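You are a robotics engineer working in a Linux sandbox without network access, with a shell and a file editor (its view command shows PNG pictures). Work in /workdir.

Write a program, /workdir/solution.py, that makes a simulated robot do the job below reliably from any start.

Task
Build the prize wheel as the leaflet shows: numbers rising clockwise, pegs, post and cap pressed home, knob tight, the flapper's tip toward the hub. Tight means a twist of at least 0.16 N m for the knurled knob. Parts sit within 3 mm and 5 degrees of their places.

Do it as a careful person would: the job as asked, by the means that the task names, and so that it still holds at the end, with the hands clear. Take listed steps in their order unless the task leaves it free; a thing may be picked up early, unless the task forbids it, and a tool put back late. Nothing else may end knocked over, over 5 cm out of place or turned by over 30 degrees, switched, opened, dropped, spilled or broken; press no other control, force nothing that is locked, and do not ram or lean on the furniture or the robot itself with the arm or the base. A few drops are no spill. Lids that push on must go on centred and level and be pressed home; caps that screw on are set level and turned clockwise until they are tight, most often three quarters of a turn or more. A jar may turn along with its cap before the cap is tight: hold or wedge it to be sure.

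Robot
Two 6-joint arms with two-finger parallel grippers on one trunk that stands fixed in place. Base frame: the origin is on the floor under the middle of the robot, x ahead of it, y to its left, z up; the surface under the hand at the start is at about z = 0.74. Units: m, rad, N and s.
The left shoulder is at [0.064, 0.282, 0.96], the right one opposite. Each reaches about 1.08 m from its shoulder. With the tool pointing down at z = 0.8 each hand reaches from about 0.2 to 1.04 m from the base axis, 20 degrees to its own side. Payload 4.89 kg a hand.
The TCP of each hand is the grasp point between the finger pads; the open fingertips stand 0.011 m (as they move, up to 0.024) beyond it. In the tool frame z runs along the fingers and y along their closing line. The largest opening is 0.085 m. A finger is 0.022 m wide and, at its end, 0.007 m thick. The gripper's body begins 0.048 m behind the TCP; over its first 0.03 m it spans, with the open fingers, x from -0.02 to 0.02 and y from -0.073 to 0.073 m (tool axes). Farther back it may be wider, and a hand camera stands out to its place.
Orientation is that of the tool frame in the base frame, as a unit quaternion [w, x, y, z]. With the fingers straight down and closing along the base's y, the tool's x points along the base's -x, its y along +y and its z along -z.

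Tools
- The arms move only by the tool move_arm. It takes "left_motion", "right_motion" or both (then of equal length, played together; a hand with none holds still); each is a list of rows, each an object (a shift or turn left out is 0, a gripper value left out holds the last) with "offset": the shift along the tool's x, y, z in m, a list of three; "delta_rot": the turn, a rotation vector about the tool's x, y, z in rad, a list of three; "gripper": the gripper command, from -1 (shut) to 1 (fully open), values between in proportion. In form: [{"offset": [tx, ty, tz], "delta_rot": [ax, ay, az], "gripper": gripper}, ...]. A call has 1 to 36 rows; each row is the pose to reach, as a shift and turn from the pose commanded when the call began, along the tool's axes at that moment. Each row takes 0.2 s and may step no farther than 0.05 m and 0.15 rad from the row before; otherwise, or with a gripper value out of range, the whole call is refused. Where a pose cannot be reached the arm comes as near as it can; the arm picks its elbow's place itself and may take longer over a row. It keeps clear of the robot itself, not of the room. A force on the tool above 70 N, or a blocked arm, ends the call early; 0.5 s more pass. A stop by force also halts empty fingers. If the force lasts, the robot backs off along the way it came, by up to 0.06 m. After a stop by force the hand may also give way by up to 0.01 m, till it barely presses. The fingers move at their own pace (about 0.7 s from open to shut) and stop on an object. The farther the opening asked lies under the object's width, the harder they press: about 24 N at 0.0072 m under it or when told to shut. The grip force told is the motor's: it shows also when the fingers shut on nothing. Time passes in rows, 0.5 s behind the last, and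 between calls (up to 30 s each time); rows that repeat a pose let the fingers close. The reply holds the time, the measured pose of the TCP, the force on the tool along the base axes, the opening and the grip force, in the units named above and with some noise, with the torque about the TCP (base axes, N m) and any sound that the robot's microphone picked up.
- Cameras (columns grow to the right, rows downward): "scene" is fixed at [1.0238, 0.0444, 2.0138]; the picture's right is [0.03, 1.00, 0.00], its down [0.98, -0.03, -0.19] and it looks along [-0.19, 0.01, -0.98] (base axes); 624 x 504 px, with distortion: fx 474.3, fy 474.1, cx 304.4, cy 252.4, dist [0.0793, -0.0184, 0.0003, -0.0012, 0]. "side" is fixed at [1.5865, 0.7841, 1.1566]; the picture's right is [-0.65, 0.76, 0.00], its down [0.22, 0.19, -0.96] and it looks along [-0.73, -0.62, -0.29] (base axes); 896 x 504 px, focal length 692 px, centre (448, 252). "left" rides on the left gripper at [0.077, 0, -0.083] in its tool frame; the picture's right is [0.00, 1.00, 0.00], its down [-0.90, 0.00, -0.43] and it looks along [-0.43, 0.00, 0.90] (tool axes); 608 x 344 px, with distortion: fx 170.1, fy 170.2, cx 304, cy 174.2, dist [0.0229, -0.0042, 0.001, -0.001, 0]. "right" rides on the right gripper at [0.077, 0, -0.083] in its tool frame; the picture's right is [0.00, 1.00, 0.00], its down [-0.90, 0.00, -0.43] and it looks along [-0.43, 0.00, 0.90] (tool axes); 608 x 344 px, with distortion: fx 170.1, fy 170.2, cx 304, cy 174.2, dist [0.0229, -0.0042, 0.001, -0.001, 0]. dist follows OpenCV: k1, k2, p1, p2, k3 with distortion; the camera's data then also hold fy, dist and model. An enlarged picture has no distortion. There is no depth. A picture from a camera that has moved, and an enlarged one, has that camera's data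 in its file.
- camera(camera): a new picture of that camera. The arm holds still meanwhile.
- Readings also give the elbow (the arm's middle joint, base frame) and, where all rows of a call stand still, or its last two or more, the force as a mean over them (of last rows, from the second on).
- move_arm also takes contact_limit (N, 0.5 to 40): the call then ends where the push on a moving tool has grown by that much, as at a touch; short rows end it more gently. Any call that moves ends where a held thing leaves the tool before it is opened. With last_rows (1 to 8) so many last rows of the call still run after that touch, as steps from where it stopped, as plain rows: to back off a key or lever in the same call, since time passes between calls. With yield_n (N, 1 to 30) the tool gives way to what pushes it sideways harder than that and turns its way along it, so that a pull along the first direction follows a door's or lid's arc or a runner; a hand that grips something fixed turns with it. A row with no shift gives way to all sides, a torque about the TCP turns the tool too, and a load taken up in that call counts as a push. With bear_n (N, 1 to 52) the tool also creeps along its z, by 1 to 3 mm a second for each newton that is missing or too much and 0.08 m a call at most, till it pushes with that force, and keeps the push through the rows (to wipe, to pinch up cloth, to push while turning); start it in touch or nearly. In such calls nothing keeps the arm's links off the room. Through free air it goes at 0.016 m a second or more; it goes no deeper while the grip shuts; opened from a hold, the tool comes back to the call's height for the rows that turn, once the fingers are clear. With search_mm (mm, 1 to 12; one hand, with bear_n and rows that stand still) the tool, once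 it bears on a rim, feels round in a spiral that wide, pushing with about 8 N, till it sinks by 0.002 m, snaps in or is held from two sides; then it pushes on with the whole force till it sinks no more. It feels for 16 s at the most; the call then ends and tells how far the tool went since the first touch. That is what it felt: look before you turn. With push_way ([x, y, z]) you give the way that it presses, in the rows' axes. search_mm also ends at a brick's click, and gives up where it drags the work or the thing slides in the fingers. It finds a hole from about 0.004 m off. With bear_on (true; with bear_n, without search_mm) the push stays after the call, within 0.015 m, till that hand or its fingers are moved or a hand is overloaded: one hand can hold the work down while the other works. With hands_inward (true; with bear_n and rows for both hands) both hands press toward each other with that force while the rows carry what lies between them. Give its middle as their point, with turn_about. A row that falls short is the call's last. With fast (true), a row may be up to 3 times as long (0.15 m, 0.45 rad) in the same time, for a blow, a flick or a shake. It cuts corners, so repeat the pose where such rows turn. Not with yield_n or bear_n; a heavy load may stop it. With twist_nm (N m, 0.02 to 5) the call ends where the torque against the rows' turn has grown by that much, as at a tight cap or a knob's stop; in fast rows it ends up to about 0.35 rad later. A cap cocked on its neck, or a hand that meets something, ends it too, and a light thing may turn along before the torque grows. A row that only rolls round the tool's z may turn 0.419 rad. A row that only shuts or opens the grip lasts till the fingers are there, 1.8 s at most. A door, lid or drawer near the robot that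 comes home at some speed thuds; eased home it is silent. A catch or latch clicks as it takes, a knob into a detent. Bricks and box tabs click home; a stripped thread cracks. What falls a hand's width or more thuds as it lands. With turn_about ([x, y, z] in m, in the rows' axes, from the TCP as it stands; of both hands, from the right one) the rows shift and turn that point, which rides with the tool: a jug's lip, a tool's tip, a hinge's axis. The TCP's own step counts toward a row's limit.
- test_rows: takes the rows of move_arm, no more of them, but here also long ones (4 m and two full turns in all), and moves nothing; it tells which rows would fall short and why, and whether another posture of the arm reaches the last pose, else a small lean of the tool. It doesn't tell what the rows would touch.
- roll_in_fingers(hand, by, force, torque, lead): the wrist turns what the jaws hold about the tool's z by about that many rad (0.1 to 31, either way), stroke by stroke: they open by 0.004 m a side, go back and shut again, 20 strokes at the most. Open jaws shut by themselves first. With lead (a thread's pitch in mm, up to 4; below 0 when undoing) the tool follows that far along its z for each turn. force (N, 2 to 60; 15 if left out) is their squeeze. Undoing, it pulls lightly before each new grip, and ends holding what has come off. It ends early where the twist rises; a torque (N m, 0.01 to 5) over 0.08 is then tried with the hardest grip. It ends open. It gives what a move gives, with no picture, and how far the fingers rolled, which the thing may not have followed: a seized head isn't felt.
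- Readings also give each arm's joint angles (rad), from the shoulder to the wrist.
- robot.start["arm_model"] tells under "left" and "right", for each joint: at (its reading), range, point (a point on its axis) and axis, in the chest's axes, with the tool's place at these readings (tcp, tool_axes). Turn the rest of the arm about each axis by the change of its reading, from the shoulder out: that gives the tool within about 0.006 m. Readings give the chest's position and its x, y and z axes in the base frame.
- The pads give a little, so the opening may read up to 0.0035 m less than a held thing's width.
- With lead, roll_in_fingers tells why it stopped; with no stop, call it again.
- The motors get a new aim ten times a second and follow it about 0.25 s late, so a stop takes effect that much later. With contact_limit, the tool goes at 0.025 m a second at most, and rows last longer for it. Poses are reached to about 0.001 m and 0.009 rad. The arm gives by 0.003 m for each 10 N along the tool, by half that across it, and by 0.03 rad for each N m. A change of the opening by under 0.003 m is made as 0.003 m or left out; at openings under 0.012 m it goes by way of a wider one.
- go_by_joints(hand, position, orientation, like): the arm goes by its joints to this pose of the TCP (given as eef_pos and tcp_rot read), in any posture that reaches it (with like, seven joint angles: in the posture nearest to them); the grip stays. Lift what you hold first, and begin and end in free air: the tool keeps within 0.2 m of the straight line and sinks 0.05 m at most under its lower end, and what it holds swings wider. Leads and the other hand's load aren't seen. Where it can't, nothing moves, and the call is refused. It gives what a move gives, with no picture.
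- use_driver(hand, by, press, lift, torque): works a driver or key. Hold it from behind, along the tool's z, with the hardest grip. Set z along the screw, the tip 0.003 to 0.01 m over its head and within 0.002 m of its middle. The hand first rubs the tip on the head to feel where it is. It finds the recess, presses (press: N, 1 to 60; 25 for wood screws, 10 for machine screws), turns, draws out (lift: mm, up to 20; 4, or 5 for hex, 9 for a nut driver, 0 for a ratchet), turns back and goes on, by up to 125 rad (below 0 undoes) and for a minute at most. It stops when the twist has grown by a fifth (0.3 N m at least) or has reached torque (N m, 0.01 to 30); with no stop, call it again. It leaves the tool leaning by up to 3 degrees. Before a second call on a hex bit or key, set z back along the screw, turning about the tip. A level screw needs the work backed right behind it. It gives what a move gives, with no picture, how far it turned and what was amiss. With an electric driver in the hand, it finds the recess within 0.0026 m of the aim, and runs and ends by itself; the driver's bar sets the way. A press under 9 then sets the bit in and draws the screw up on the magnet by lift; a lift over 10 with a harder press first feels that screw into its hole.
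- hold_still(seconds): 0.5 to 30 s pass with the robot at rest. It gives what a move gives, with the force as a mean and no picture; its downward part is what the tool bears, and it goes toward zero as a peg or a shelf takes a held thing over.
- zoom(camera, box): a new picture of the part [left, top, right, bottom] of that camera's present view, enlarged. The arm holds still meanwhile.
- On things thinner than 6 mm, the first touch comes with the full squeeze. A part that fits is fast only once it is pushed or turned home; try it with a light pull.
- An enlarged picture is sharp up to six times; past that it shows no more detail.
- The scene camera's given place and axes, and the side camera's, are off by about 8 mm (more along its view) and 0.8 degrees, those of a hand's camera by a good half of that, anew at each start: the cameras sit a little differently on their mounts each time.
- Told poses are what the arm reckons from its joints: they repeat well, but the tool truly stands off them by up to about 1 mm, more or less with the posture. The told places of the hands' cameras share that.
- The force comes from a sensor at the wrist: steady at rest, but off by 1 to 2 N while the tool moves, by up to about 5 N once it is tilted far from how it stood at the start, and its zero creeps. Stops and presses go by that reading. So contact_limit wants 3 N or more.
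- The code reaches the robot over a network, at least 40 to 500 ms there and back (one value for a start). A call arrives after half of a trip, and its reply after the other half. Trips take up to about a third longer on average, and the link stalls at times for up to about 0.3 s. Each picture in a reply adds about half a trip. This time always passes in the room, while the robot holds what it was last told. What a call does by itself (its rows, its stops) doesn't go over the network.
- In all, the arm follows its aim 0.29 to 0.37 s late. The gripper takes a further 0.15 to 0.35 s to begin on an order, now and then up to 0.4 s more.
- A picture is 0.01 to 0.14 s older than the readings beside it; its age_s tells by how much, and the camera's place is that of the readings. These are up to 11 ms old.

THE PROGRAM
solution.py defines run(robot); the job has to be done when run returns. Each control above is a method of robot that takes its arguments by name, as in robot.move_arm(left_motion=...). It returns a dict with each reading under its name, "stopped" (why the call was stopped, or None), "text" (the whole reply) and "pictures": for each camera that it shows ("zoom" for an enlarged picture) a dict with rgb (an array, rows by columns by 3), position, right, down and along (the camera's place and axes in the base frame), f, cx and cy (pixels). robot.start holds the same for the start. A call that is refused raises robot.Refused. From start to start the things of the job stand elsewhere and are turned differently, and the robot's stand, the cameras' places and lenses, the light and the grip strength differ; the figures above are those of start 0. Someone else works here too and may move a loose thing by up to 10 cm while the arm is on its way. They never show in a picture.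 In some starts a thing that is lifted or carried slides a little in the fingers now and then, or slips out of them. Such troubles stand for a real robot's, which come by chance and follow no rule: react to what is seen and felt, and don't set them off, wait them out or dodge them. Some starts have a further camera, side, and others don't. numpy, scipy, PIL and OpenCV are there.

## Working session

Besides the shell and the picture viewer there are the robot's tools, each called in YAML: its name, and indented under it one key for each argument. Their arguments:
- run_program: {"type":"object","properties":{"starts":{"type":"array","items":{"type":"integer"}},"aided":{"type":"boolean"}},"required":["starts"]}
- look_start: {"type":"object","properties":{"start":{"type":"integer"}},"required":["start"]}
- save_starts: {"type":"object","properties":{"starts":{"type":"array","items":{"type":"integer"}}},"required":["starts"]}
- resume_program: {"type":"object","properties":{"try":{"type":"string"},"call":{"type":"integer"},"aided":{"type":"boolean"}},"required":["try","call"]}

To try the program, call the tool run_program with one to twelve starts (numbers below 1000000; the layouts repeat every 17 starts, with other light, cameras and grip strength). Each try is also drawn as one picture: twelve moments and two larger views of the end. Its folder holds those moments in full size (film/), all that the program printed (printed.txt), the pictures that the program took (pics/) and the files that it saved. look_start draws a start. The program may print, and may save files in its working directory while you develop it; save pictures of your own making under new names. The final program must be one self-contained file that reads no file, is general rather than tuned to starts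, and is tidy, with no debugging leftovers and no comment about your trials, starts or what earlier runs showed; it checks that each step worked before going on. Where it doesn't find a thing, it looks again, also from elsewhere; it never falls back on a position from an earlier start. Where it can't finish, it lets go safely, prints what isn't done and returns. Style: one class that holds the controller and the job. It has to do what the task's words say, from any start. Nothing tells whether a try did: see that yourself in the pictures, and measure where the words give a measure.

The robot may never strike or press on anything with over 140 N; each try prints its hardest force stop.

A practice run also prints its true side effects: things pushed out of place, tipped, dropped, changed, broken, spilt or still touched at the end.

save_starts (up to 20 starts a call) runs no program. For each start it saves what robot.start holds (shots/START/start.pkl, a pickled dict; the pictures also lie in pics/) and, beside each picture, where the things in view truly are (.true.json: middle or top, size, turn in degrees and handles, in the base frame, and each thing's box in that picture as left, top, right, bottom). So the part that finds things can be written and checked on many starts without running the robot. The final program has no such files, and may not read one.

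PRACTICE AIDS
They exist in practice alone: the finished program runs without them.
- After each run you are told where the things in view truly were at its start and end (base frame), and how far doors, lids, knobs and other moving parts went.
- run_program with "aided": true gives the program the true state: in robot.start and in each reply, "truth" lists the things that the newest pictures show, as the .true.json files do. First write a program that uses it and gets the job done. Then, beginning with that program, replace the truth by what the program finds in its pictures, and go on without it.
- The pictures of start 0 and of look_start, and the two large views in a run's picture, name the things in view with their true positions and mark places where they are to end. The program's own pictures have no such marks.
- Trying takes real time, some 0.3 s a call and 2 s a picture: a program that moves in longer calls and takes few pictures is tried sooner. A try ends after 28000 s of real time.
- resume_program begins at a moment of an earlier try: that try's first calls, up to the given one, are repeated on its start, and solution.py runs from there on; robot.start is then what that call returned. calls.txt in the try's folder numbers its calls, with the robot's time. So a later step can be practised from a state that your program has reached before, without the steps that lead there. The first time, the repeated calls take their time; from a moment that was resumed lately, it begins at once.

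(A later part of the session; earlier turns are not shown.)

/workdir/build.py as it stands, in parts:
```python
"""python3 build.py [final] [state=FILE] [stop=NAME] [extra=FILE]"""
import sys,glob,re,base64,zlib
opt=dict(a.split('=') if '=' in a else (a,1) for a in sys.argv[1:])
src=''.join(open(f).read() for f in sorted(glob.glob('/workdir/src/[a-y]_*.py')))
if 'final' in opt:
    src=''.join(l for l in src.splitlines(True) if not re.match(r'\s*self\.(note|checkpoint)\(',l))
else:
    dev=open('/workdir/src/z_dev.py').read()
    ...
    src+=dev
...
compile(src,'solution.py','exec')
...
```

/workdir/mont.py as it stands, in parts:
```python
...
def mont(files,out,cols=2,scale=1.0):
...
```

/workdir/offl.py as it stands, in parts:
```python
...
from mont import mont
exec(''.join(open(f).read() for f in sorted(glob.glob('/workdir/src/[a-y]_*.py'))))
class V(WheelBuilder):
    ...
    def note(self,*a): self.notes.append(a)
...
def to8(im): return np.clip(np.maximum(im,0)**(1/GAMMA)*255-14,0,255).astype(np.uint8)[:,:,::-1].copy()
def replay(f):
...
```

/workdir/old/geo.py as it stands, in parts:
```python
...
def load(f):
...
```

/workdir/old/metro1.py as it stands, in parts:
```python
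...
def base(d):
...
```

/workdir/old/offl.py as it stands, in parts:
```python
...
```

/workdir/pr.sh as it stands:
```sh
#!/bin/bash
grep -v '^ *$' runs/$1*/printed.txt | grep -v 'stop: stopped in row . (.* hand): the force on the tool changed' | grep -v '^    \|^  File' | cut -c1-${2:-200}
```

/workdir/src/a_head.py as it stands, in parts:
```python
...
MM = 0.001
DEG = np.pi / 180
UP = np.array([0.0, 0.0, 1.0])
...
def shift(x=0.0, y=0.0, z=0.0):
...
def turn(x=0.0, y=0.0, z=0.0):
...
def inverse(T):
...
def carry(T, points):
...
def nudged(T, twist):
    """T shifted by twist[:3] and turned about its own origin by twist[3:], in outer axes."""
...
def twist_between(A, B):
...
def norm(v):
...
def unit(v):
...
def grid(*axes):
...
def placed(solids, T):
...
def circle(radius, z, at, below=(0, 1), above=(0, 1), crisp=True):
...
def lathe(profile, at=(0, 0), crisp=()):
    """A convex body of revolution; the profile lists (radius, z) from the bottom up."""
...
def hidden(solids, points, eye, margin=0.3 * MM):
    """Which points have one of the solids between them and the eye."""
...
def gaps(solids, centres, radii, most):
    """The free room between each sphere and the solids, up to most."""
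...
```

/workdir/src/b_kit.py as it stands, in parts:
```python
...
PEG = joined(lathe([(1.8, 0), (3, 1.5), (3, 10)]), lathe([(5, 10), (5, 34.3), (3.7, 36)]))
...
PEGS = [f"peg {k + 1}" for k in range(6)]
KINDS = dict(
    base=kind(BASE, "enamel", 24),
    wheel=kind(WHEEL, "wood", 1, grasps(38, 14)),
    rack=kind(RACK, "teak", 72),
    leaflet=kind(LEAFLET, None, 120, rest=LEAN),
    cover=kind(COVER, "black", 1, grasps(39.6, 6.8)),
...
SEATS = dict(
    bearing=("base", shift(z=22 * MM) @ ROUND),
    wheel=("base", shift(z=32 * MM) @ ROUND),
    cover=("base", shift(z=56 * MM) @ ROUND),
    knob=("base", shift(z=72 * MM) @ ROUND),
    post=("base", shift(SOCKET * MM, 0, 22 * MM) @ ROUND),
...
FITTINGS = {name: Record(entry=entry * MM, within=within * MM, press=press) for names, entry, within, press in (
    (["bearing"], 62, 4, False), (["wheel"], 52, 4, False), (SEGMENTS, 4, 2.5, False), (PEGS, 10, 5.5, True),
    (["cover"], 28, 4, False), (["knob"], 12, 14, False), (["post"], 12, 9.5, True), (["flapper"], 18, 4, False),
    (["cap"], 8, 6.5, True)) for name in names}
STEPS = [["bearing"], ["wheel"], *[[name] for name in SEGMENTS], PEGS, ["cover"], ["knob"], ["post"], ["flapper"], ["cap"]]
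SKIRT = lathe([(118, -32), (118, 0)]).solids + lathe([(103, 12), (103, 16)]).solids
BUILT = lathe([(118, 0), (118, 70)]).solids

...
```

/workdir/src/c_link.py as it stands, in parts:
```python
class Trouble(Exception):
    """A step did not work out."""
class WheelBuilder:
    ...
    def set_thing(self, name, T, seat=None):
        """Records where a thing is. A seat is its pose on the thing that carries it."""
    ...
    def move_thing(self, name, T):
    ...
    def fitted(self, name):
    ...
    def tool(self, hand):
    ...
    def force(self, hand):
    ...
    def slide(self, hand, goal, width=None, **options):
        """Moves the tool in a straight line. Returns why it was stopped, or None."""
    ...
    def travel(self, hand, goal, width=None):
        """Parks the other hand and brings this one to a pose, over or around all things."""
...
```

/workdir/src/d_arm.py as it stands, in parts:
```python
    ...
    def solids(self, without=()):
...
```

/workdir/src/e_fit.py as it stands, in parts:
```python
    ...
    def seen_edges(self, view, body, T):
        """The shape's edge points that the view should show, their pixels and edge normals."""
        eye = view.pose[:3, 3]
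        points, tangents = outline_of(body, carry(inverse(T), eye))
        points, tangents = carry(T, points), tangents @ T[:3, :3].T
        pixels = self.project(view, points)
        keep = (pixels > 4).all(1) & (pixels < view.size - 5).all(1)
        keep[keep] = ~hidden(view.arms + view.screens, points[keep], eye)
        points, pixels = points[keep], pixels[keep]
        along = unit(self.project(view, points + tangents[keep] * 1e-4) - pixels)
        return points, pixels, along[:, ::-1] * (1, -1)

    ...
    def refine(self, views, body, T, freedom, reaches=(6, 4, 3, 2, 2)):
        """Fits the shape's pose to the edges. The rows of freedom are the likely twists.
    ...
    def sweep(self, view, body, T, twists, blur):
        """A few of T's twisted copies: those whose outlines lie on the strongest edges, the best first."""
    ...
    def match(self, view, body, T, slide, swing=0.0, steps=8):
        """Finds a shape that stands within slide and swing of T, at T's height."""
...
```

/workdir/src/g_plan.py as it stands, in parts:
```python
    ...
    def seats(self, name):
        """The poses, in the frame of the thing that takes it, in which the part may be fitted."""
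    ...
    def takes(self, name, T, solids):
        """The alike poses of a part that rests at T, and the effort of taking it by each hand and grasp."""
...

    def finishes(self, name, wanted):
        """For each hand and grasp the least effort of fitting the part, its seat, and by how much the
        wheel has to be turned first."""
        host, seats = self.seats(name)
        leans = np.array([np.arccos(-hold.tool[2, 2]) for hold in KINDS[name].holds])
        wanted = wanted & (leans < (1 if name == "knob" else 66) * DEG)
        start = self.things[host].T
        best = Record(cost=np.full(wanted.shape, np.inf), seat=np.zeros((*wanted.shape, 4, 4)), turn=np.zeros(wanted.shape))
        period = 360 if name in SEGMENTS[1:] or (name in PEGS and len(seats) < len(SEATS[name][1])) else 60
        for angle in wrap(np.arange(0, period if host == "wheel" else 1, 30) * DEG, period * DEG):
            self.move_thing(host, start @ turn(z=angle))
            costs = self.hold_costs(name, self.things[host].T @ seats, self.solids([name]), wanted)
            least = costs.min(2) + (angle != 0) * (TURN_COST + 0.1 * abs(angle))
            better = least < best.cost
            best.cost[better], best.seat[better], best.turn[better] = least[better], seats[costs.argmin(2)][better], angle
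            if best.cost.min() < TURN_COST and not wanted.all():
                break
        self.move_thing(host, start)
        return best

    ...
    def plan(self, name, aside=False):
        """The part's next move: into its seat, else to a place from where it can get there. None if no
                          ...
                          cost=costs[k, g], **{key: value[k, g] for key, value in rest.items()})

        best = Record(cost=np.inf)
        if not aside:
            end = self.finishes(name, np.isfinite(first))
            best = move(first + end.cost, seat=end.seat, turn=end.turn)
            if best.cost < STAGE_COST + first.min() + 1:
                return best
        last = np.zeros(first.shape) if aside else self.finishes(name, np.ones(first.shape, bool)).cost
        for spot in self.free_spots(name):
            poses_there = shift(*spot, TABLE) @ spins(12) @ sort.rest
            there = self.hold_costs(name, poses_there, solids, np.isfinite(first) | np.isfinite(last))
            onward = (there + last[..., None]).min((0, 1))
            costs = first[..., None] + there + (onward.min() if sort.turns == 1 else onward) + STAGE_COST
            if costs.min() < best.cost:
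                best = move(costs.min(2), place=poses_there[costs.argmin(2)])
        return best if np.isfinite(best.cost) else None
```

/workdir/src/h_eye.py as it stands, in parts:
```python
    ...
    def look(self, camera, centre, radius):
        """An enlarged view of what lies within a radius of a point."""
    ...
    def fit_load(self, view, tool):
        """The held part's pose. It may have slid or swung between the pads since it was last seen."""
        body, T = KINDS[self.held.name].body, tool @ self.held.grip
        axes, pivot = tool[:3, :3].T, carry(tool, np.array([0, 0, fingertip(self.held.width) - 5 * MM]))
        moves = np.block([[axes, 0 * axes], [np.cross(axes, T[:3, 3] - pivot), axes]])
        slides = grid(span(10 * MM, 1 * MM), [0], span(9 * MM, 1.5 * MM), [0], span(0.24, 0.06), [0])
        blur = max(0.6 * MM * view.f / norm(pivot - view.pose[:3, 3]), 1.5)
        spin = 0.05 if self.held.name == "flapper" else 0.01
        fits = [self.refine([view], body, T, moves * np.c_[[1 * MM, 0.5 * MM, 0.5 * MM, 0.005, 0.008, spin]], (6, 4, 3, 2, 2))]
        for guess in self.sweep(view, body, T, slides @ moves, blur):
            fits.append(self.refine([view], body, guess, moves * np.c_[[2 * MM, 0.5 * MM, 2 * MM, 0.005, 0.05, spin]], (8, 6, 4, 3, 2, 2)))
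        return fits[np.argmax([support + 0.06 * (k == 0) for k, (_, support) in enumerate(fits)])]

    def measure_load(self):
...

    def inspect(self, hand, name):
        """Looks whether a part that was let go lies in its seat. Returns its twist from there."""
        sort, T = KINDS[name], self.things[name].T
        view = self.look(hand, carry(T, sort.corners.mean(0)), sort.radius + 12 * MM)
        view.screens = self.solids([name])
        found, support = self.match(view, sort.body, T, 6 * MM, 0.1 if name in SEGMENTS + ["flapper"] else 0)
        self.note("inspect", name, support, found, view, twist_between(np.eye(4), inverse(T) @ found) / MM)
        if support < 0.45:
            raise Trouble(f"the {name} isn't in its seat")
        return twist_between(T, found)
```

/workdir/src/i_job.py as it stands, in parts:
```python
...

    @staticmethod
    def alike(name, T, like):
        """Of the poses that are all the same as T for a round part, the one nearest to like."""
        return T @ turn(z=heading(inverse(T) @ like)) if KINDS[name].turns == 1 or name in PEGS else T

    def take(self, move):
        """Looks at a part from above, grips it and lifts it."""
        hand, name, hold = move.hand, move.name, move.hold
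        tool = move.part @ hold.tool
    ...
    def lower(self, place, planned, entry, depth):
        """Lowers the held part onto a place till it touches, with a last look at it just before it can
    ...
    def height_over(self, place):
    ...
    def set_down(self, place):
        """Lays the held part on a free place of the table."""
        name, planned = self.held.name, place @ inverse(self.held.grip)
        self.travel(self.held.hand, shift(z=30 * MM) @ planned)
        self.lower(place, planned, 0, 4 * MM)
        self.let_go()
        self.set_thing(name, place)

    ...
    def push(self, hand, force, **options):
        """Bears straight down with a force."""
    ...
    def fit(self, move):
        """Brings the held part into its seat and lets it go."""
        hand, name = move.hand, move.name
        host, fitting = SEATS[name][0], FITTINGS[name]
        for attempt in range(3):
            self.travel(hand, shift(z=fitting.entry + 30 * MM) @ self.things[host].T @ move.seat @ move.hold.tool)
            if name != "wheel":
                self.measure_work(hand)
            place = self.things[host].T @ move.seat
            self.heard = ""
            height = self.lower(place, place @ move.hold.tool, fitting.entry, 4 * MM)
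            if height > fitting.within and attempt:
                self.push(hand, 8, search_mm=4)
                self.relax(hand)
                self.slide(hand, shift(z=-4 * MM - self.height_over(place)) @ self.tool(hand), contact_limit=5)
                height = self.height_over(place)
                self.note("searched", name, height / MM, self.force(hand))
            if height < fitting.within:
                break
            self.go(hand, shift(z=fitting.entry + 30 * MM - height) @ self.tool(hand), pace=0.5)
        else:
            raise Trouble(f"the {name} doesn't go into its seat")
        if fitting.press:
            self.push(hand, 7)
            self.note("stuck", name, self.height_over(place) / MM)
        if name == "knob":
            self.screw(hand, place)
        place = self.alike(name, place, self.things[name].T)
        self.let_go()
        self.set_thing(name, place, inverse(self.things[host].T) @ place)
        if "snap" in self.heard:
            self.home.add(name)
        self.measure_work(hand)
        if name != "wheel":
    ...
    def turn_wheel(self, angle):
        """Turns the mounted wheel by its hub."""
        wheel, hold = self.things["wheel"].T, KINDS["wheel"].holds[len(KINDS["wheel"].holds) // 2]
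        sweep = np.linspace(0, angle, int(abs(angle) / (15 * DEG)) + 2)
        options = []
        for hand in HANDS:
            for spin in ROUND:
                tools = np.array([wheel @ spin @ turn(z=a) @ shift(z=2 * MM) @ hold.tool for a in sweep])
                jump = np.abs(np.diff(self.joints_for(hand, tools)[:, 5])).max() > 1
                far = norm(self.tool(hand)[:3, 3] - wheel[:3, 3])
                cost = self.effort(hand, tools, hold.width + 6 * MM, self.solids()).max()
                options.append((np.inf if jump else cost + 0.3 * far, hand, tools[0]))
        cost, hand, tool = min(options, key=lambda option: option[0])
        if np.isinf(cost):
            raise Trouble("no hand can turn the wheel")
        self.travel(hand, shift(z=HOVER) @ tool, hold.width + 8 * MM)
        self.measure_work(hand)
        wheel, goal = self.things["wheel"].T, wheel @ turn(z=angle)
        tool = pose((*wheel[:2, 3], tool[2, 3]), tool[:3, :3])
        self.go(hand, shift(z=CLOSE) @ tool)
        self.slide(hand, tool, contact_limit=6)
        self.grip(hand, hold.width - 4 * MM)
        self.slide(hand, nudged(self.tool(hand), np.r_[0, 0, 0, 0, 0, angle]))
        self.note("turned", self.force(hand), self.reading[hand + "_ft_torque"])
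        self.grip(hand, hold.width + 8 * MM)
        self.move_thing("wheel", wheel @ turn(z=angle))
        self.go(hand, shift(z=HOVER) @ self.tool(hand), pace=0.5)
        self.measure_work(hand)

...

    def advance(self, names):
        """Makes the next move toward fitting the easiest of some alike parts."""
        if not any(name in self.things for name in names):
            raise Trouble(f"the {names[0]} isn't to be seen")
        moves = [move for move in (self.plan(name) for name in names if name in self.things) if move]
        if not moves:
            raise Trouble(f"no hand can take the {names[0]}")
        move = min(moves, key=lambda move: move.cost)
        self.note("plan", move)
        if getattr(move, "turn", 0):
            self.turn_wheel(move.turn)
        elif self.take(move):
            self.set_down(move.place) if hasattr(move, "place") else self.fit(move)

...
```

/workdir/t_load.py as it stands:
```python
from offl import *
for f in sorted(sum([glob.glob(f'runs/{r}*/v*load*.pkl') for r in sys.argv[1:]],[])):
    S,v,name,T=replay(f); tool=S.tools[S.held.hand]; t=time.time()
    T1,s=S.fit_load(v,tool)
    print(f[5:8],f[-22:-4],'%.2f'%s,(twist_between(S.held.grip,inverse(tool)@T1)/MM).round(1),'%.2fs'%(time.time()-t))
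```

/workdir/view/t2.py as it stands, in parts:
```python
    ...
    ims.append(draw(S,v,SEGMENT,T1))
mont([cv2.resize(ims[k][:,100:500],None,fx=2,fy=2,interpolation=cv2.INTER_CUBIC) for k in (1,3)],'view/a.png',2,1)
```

```bash
cd /workdir; cat > view/t3.py <<'E'
import sys; sys.path.insert(0,'/workdir')
from offl import *
ims=[]
for f in ['runs/011_start0/v030_load_peg4.pkl','runs/013_start0/v031_load_peg4.pkl','runs/011_start0/v033_load_peg2.pkl','runs/011_start0/v027_load_peg6.pkl']:
    S,v,name,T=replay(f); tool=S.tools[S.held.hand]; T0=tool@S.held.grip
    T1,s=S.fit_load(v,tool)
    im=cv2.resize(np.clip(to8(v.rgb)*1.4,0,255).astype(np.uint8),None,fx=3,fy=3,interpolation=cv2.INTER_CUBIC)
    for TT,c in((T0,(255,0,255)),(T1,(255,255,0))):
        for p in S.seen_edges(v,PEG,TT)[1]: cv2.circle(im,(int((p[0]*3+1)*16),int((p[1]*3+1)*16)),20,c,-1,cv2.LINE_AA,4)
    ims.append(im[150:950,730:1130])
mont(ims,'view/a.png',4,1)
E
python3 view/t3.py
```

```text
(no output)
```

View /workdir/view/a.png

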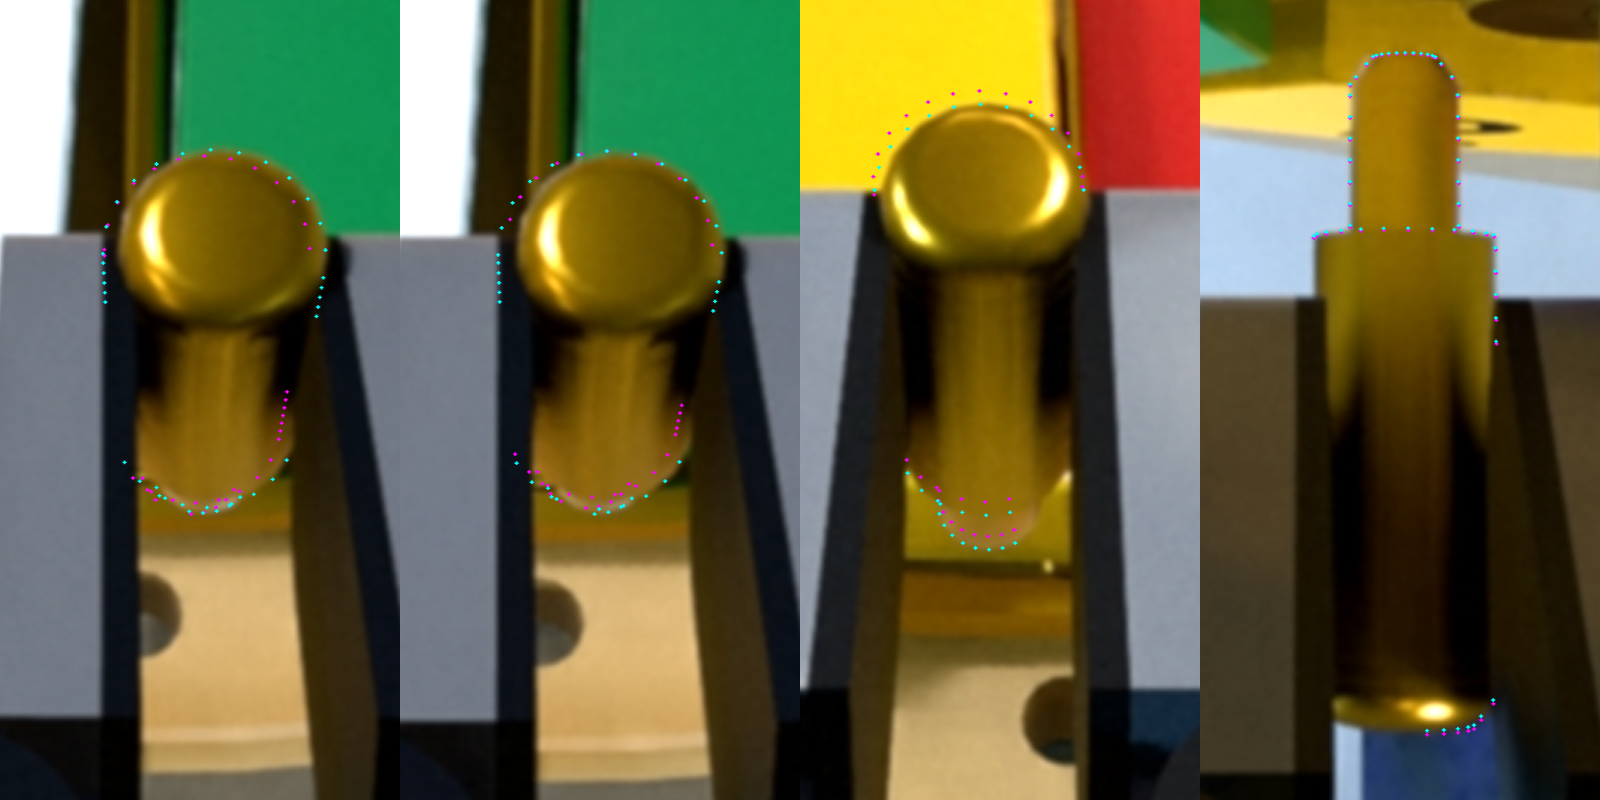

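```bash
cd /workdir; python3 - <<'E'
p='/workdir/src/e_fit.py'; s=open(p).read()
s=s.replace('''        keep[keep] = ~hidden(view.arms + view.screens, points[keep], eye)
''','''        keep[keep] = ~hidden(view.screens, points[keep], eye)
        keep[keep] = ~hidden(view.arms, eye + 1.4 * (points[keep] - eye), eye)  # also before the fingers' own edges
''')
open(p,'w').write(s)
p='/workdir/src/h_eye.py'; s=open(p).read()
s=s.replace('''        return fits[np.argmax([support + 0.06 * (k == 0) for k, (_, support) in enumerate(fits)])]
''','''        return max(fits, key=lambda fit: fit[1] - 15 * norm(carry(fit[0], body.edges[:, :3]) - carry(T, body.edges[:, :3])).mean())
''')
open(p,'w').write(s)
E
python3 t_load.py 009 010 011 013; python3 build.py state=runs/011_start0/state0153.pkl
```

```text
009 /v002_load_bearing 1.00 [ 0.1  0.5  0.4 -1.   2.8  3. ] 0.12s
009 t0/v005_load_wheel 0.99 [-0.5  0.4 -0.1 -4.5  1.7  0. ] 0.09s
009 v007_load_segment1 0.97 [-0.6  0.2 -0.1 -0.9 -2.5  0.5] 0.12s
010 v007_load_segment1 0.97 [ 0.2 -0.1  0.   0.4 -2.4  1.3] 0.11s
010 v010_load_segment2 0.98 [-0.4  0.3  0.  -1.  -3.   0.8] 0.09s
010 v013_load_segment3 0.98 [ -1.    0.4   1.1  -1.8 -12.1  -2.1] 0.07s
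010 v016_load_segment4 0.93 [-3.8  0.7  1.1 -2.3 11.4 -6.5] 0.11s
010 v019_load_segment5 1.00 [-0.2  0.3  0.1 -1.3 -1.7 -1.3] 0.11s
010 v022_load_segment6 0.92 [  0.    0.3   0.5  -0.1 -16.7  -0.1] 0.10s
011 v022_load_segment6 0.96 [ 0.6  0.3  0.2 -1.3 -3.5 -0.5] 0.11s
011 rt0/v027_load_peg6 0.92 [-0.1  0.   0.5  0.1  0.2 -0.7] 0.08s
011 rt0/v030_load_peg4 0.78 [ -3.5  -0.1   7.6   0.  271.2  -0. ] 0.06s
011 rt0/v033_load_peg2 1.00 [-0.6  0.  -0.4 -0.2 -4.6 -2. ] 0.06s
013 rt0/v027_load_peg6 0.89 [-0.1 -0.4  0.5  0.1 -0.7  1.5] 0.08s
013 rt0/v029_load_peg6 0.72 [  -9.5   -0.4   -4.2   -0.1 -166.8    2.3] 0.08s
013 rt0/v031_load_peg4 0.87 [ 5.5  0.4 -7.4 -1.4 43.8 -6.4] 0.07s
013 rt0/v033_load_peg4 0.81 [  1.2   0.9   3.8  -1.4 257.4  -8.6] 0.07s
1506 lines
```

resume_program:
  try: "011_start0"
  call: 153

```text
start 0: the program ran to its end; ended at 496 s after 198 calls; force stops 0; side effects: none; picture: runs/014_start0/film.png
truly, at the start (base frame, m): thrust bearing middle [0.986, 0.152, 0.745], turned -78.0 degrees; wooden wheel middle [0.892, -0.356, 0.752], turned -171.0 degrees; red segment middle [0.587, 0.289, 0.746], turned -137.0 degrees; yellow segment middle [0.529, 0.459, 0.746], turned -18.0 degrees; green segment middle [0.694, 0.461, 0.746], turned -76.0 degrees; white segment middle [0.73, 0.288, 0.746], turned 101.0 degrees; blue segment middle [0.933, 0.394, 0.746], turned 153.0 degrees; orange segment middle [0.903, 0.281, 0.746], turned -147.0 degrees; hub cover middle [0.48, -0.439, 0.748], turned 178.0 degrees; red flapper middle [0.706, 0.197, 0.745], turned 40.0 degrees; brass peg middle [0.805, -0.167, 0.745], turned 94.0 degrees; brass peg middle [0.597, -0.317, 0.745], turned -128.0 degrees; brass peg middle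 [0.566, 0.095, 0.745], turned 177.0 degrees; brass peg middle [0.668, -0.164, 0.745], turned -170.0 degrees; brass peg middle [0.622, -0.095, 0.745], turned -81.0 degrees; brass peg middle [0.606, -0.248, 0.745], turned 66.0 degrees
truly, at the end (base frame, m): wooden wheel middle [0.74, -0.04, 0.784], turned -145.0 degrees; red segment middle [0.734, 0.031, 0.79], turned -175.0 degrees; yellow segment middle [0.797, 0.003, 0.792], turned 126.0 degrees; green segment middle [0.806, -0.07, 0.79], turned 63.0 degrees; white segment middle [0.743, -0.112, 0.792], turned 3.0 degrees; blue segment middle [0.681, -0.081, 0.79], turned -56.0 degrees; orange segment middle [0.676, -0.01, 0.79], turned -115.0 degrees; hub cover middle [0.48, -0.439, 0.748], turned 178.0 degrees; red flapper middle [0.706, 0.197, 0.745], turned 40.0 degrees; brass peg middle [0.633, -0.049, 0.797], turned -159.0 degrees; brass peg middle [0.84, -0.185, 0.745], turned -140.0 degrees; brass peg middle [0.678, 0.049, 0.797], turned 100.0 degrees; brass peg middle [0.785, 0.055, 0.799], turned 68.0 degrees; brass peg middle [0.622, -0.095, 0.745], turned -81.0 degrees; brass peg middle [0.694, -0.138, 0.797], turned -124.0 degrees; knurled knob middle [0.636, 0.2, 0.749], turned -81.0 degrees
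plan peg 3 right tilt -25 w10 cost 1.7 turn -90 
trouble: no hand can turn the wheel
== checkpoint 318 real 368
[318 481s] plan peg 3 right tilt -25 w10 cost 1.7 turn -90 
trouble: no hand can turn the wheel
== checkpoint 329 real 380
[329 485s] plan peg 3 right tilt -25 w10 cost 1.7 turn -90 
trouble: no hand can turn the wheel
== checkpoint 340 real 391
[340 490s] plan peg 3 right tilt -25 w10 cost 1.7 turn -90 
trouble: no hand can turn the wheel
== checkpoint 351 real 401
[351 494s] plan peg 3 right tilt -25 w10 cost 1.7 turn -90 
trouble: no hand can turn the wheel
real 401 s, 351 calls
```

```bash
cd /workdir; ./pr.sh 014 170| grep -v 'at grasp\|grip\|checkpoint\|locate wheel' | sed 's/\. / /g; s/  */ /g' | head -72
```

```text
[153 262s] plan peg 4 right tilt 45 w10 cost 0.3 turn 0 
[156 270s] locate peg 4 0.9615 (608.4 -301.8 4.8 h-128.4 t90.0) v024
[156 270s] plan peg 6 right tilt 35 w10 cost 0.4 turn 0 
[158 272s] locate peg 6 0.9901 (598.3 -263.9 4.9 h66.1 t90.0) v025
[158 272s] locate rack 0 (575.6 -96.4 0.0 h89.0 t0.0) v026
[166 285s] load peg 6 0.9834 (691.4 -135.2 51.3 h47.6 t0.8) v028 [ 0.39 0.7 0.99 -2.56 0.13 12.57]
[167 287s] down peg 6 2.389 [-0.3 0 1.5] [ 0.32 -0.13 2.19 7.85 -4.67 3.86]
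[168 290s] push 7 None [0.2 0.9 5.3] []
[168 290s] stuck peg 6 0.3231
[174 295s] inspect peg 6 0.5971 (696.3 -130.4 34.8 h48.4 t0.0) v030 [7.22 0.07 0.56 0 0 0 ]
[174 295s] plan peg 4 right tilt -35 w10 cost 0.4 turn 0 
[176 298s] locate peg 4 0.9643 (608.4 -301.9 4.7 h-128.4 t90.0) v031
[185 312s] load peg 4 0.6185 (798.7 -128.5 50.1 h123.6 t1.6) v033 [-0.5 -0.73 3.49 0.49 29.28 0.12]
[186 314s] down peg 4 2.59 [-0.3 0.4 1.1] [-0.15 0.31 2.24 14.94 4.71 -5.41]
[187 316s] push 7 None [0 0.5 4.7] []
[187 316s] stuck peg 4 -0.8872
[192 320s] inspect peg 4 0.5126 (795.7 -123.5 34.0 h124.2 t0.0) v035 [ 8.19 1.67 -0.03 0 0 0 ]
[192 320s] plan peg 2 left tilt -25 w10 cost 0.5 turn 0 
[195 330s] locate peg 2 0.9997 (685.5 -159.6 4.9 h-169.4 t90.0) v036
[203 344s] load peg 2 0.7644 (788.4 62.3 49.0 h-115.9 t9.8) v038 [ -3.4 -0.02 -2.1 0.05 168.27 0.54]
[204 346s] down peg 2 2.121 [-1.5 -1.2 1.5] [-0.56 0.43 1.98 -8.33 6.53 2.36]
[205 348s] push 7 None [-1.7 -2.7 5.7] []
[205 348s] stuck peg 2 1.406
[211 354s] inspect peg 2 0.8097 (784.9 57.2 33.1 h-114.8 t0.0) v040 [ 2.95 0.14 -0.06 0 0 0 ]
[211 354s] plan peg 1 left tilt 0 w36 cost 2.7 turn 0 [0.43 0.39]
[214 362s] locate peg 1 0.8634 (584.5 94.8 4.8 h176.5 t90.0) v041
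[222 377s] load peg 1 0.9259 (429.2 392.2 8.0 h97.1 t90.1) v042 [-3.99 0.16 4.96 0.15 -9.35 -0.79]
[223 378s] down peg 1 -3.855 [-0.8 0.4 1 ] [ 0.9 -0.74 -3.85 -0.08 -0.15 -2.48]
[225 381s] plan peg 1 left tilt 45 w10 cost 0.2 turn 0 
[227 385s] locate peg 1 0.8413 (431.6 388.5 4.8 h-0.3 t90.0) v043
[235 398s] load peg 1 0.8047 (677.2 50.4 50.1 h-54.8 t0.3) v045 [ 0.72 0.08 0.38 -0.28 -1.24 0.88]
[236 400s] down peg 1 3.394 [-0.3 0 1.2] [-0.2 0.06 3.38 3.58 -6.23 -4.16]
[237 402s] push 7 None [-0.5 0.3 6.5] []
[237 402s] stuck peg 1 1.156
[242 406s] inspect peg 1 0.6587 (681.8 43.9 33.6 h-55.8 t0.0) v047 [ 7.3 -0.45 0.24 0 0 0 ]
[242 406s] plan peg 5 right tilt -20 w10 cost 3.0 turn 0 [0.58 0.09]
[245 415s] locate peg 5 0.8981 (806.5 -184.8 4.9 h94.1 t90.0) v048
[252 427s] load peg 5 0.8735 (580.1 90.4 13.0 h-93.5 t90.0) v049 [-0.07 -0.23 0.02 0.47 -5.55 3.46]
[253 429s] down peg 5 -0.05888 [-0.2 0 0.4] [ 0.27 -0.22 -0.07 -0.91 -0.65 -1.77]
[255 432s] plan peg 5 left tilt 45 w10 cost 0.5 turn 0 
[258 440s] locate peg 5 0.9789 (578.3 92.6 4.8 h60.6 t90.0) v050
[266 453s] load peg 5 0.9148 (631.9 -48.7 50.0 h49.9 t0.5) v052 [ 0.78 -0.09 0.58 1.47 -0.91 -5.91]
[267 455s] down peg 5 4.111 [ 0.4 -0.7 1 ] [ 0.67 -0.6 4.15 -3.03 -0.67 5.06]
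[268 457s] push 7 None [-0.8 0.1 7.8] []
[268 457s] stuck peg 5 0.5101
[273 461s] inspect peg 5 0.6237 (637.1 -43.1 33.4 h50.1 t0.0) v054 [ 7.34 -0.81 -0.12 0 0 0 ]
trouble: no hand can take the peg 3
[285 468s] plan peg 3 right tilt -25 w10 cost 1.7 turn -90 
trouble: no hand can turn the wheel
[296 472s] plan peg 3 right tilt -25 w10 cost 1.7 turn -90 
trouble: no hand can turn the wheel
[307 476s] plan peg 3 right tilt -25 w10 cost 1.7 turn -90 
trouble: no hand can turn the wheel
[318 481s] plan peg 3 right tilt -25 w10 cost 1.7 turn -90 
trouble: no hand can turn the wheel
[329 485s] plan peg 3 right tilt -25 w10 cost 1.7 turn -90 
trouble: no hand can turn the wheel
[340 490s] plan peg 3 right tilt -25 w10 cost 1.7 turn -90 
trouble: no hand can turn the wheel
[351 494s] plan peg 3 right tilt -25 w10 cost 1.7 turn -90 
trouble: no hand can turn the wheel
real 401 s, 351 calls
```

```bash
cd /workdir; python3 - <<'E'
p='/workdir/src/g_plan.py'; s=open(p).read()
s=s.replace('''        leans = np.array([np.arccos(-hold.tool[2, 2]) for hold in KINDS[name].holds])
        wanted = wanted & (leans < (1 if name == "knob" else 66) * DEG)
''','''        wanted = wanted & self.fit_holds(name)
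''')
s=s.replace('''    def finishes(self''','''    @staticmethod
    def fit_holds(name):
        """Which grasps will do for fitting a part. A leaning hand has to see the part from its side."""
        tools = np.array([hold.tool for hold in KINDS[name].holds])
        lean = np.arccos(-tools[:, 2, 2].clip(-1, 1))
        return lean < 1 * DEG if name == "knob" else (lean < 25 * DEG) | ((lean < 66 * DEG) & (tools[:, 2, 0] < 0))

    def finishes(self''')
s=s.replace('''        last = np.zeros(first.shape) if aside else self.finishes(name, np.ones(first.shape, bool)).cost
''','''            last = self.finishes(name, np.ones(first.shape, bool)).cost
        else:
            last = np.where([self.fit_holds(name)] * 2, 0, np.inf)
''')
s+='''    def in_the_way(self):
        """The loose parts that would be hard to take once the wheel is on the base."""
        wheel = placed(BUILT, self.things["base"].T)
        names, order = [], [name for name in sum(STEPS[2:], []) if name in self.things]
        for k, name in enumerate(order):
            T = self.things[name].T
            if gaps(wheel, T[None, :3, 3], np.array([KINDS[name].radius]), 1.0)[0] < 0.08 and name != "post":
                others = self.solids(["wheel", *order[:k + 1]])
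                before, after = (self.takes(name, T, solids)[1].min() for solids in (others, others + wheel))
                if after > before + 0.7:
                    names.append(name)
        return names

'''
open(p,'w').write(s)

p='/workdir/src/b_kit.py'; s=open(p).read()
s=s.replace("BUILT = lathe([(118, 0), (118, 70)]).solids","BUILT = lathe([(121, 0), (121, 46)]).solids + lathe([(116, 46), (116, 72)]).solids")
open(p,'w').write(s)

p='/workdir/src/i_job.py'; s=open(p).read()
s=s.replace("turn(z=a) @ shift(z=2 * MM) @ hold.tool","turn(z=a) @ shift(z=4 * MM) @ hold.tool")
s=s.replace('''        self.travel(self.held.hand, shift(z=30 * MM) @ planned)
        self.lower(place, planned, 0, 4 * MM)
''','''        self.travel(self.held.hand, shift(z=25 * MM) @ planned)
        self.slide(self.held.hand, shift(z=-6 * MM) @ planned, contact_limit=4)
        self.note("laid", name, self.height_over(place) / MM)
''')
s=s.replace('''            height = self.lower(place, place @ move.hold.tool, fitting.entry, 4 * MM)
''','''            height = self.lower(self.rocked(name, place), place @ move.hold.tool, fitting.entry, 4 * MM)
''')
s=s.replace('''        if fitting.press:
            self.push(hand, 7)
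            self.note("stuck", name, self.height_over(place) / MM)
''','''        if fitting.press:
            self.slide(hand, shift(z=-height - (5.5 if name in PEGS else 2) * MM) @ self.tool(hand), contact_limit=12)
            self.note("stuck", name, self.height_over(place) / MM, self.force(hand), self.heard)
''')
s=s.replace('''        if name != "wheel":
            self.inspect(hand, name)
''','''        if name != "wheel":
            self.inspect(hand, name)

    def rocked(self, name, place):
        """A peg's place as it leans when the wheel rocks under the push on its rim."""
        if name not in PEGS:
            return place
        mouth = place @ shift(z=10 * MM)
        axis = np.cross(UP, unit((place - self.things["wheel"].T)[:3, 3]))
        return nudged(mouth, np.r_[0, 0, 0, axis * 2 * DEG]) @ shift(z=-10 * MM)
''')
s=s.replace('''    def advance(self, names):
        """Makes the next move toward fitting the easiest of some alike parts."""
''','''    def advance(self, names):
        """Makes the next move toward fitting the easiest of some alike parts."""
        for name in self.in_the_way() if names == ["wheel"] else ():
            move = self.plan(name, aside=True)
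            if move:
                self.note("plan aside", move)
                return self.take(move) and self.set_down(move.place)
''')
open(p,'w').write(s)

p='/workdir/src/h_eye.py'; s=open(p).read()
i=s.index('    def inspect(')
s=s[:i]+'''    def inspect(self, hand, name):
        """Looks whether a part that was let go lies in its seat. If not, it counts as loose again."""
        sort, T = KINDS[name], self.things[name].T
        view = self.look(hand, carry(T, sort.corners.mean(0)), sort.radius + 14 * MM)
        view.screens = self.solids([name])
        if FITTINGS[name].press:
            heights = grid([0], [0], np.arange(0, FITTINGS[name].entry, 0.5 * MM), [0], [0], [0])
            fits = [self.refine([view], sort.body, guess, np.diag([1 * MM] * 3 + [0.03, 0.03, 0]), (8, 6, 4, 3, 2))
                    for guess in self.sweep(view, sort.body, T, heights, 3.0)]
            found, support = max(fits, key=lambda fit: fit[1])
        else:
            found, support = self.match(view, sort.body, T, 6 * MM, 0.1 if sort.turns > 1 else 0)
        off = twist_between(T, found)
        self.note("inspect", name, support, found, view, twist_between(np.eye(4), inverse(T) @ found) / MM)
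        if support < 0.45:
            del self.things[name]
            raise Trouble(f"the {name} isn't in its seat")
        if sort.turns > 1 and name not in PEGS and (norm(off[:2]) > 2 * MM or abs(off[5]) > 2.5 * DEG):
            self.set_thing(name, found)

'''
open(p,'w').write(s)
E
cat > t_plan.py <<'E'
from offl import *
for s in map(int,sys.argv[1:]) if len(sys.argv)>1 else range(17):
    S=V()
    G=pickle.load(open(f'survey/layout{s}.pkl','rb'))
    for n,T in G.items(): S.set_thing(n,T)
    b=G['base'][:2,3]; S.table=np.array([[b[0]-0.42,b[1]-0.58],[b[0]+0.4,b[1]+0.6]])
    out=[];t0=time.time()
    def show(m):
        n=m.name
        return n[:3]+n[-1]+':%s%+d/%.1f'%(m.hand[0].upper(),round(m.hold.tilt/DEG),m.cost)+('>(%.2f,%.2f)'%tuple(m.place[:2,3]) if hasattr(m,'place') else 'T%d'%round(m.turn/DEG) if m.turn else '')
    for names in STEPS:
        for k in range(30):
            loose=[n for n in names if not S.fitted(n)]
            if not loose: break
            m=None
            if names==['wheel']:
                for n in S.in_the_way():
                    m=S.plan(n,True)
                    if m: out.append('EARLY'); break
                    out.append('CANT-'+n)
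            if m is None:
                ms=[m for m in map(S.plan,loose) if m]
                if not ms:
                    n=loose[0]; out.append('NONE-%s(%.2f,%.2f)'%(n,*S.things[n].T[:2,3])); S.set_thing(n,S.things[SEATS[n][0]].T@S.seats(n)[1][0],S.seats(n)[1][0]); continue
                m=min(ms,key=lambda m:m.cost)
            n=m.name
            if m.cost>0.9: out.append(show(m))
            if hasattr(m,'place'): S.set_thing(n,m.place); continue
            host=SEATS[n][0]
            if m.turn: S.move_thing(host,S.things[host].T@turn(z=m.turn))
            S.set_thing(n,S.things[host].T@m.seat,m.seat)
    print(s,'%.0fs'%(time.time()-t0),' '.join(out),flush=True)
E
python3 t_plan.py 0; python3 build.py state=runs/011_start0/state0153.pkl
```

```text
0 3s EARLY peg3:R+0/2.5>(0.44,0.38) peg1:L+0/2.8>(0.44,0.38) peg5:R-20/3.9>(0.54,-0.32) peg5:R+45/1.4T-120
1550 lines
```

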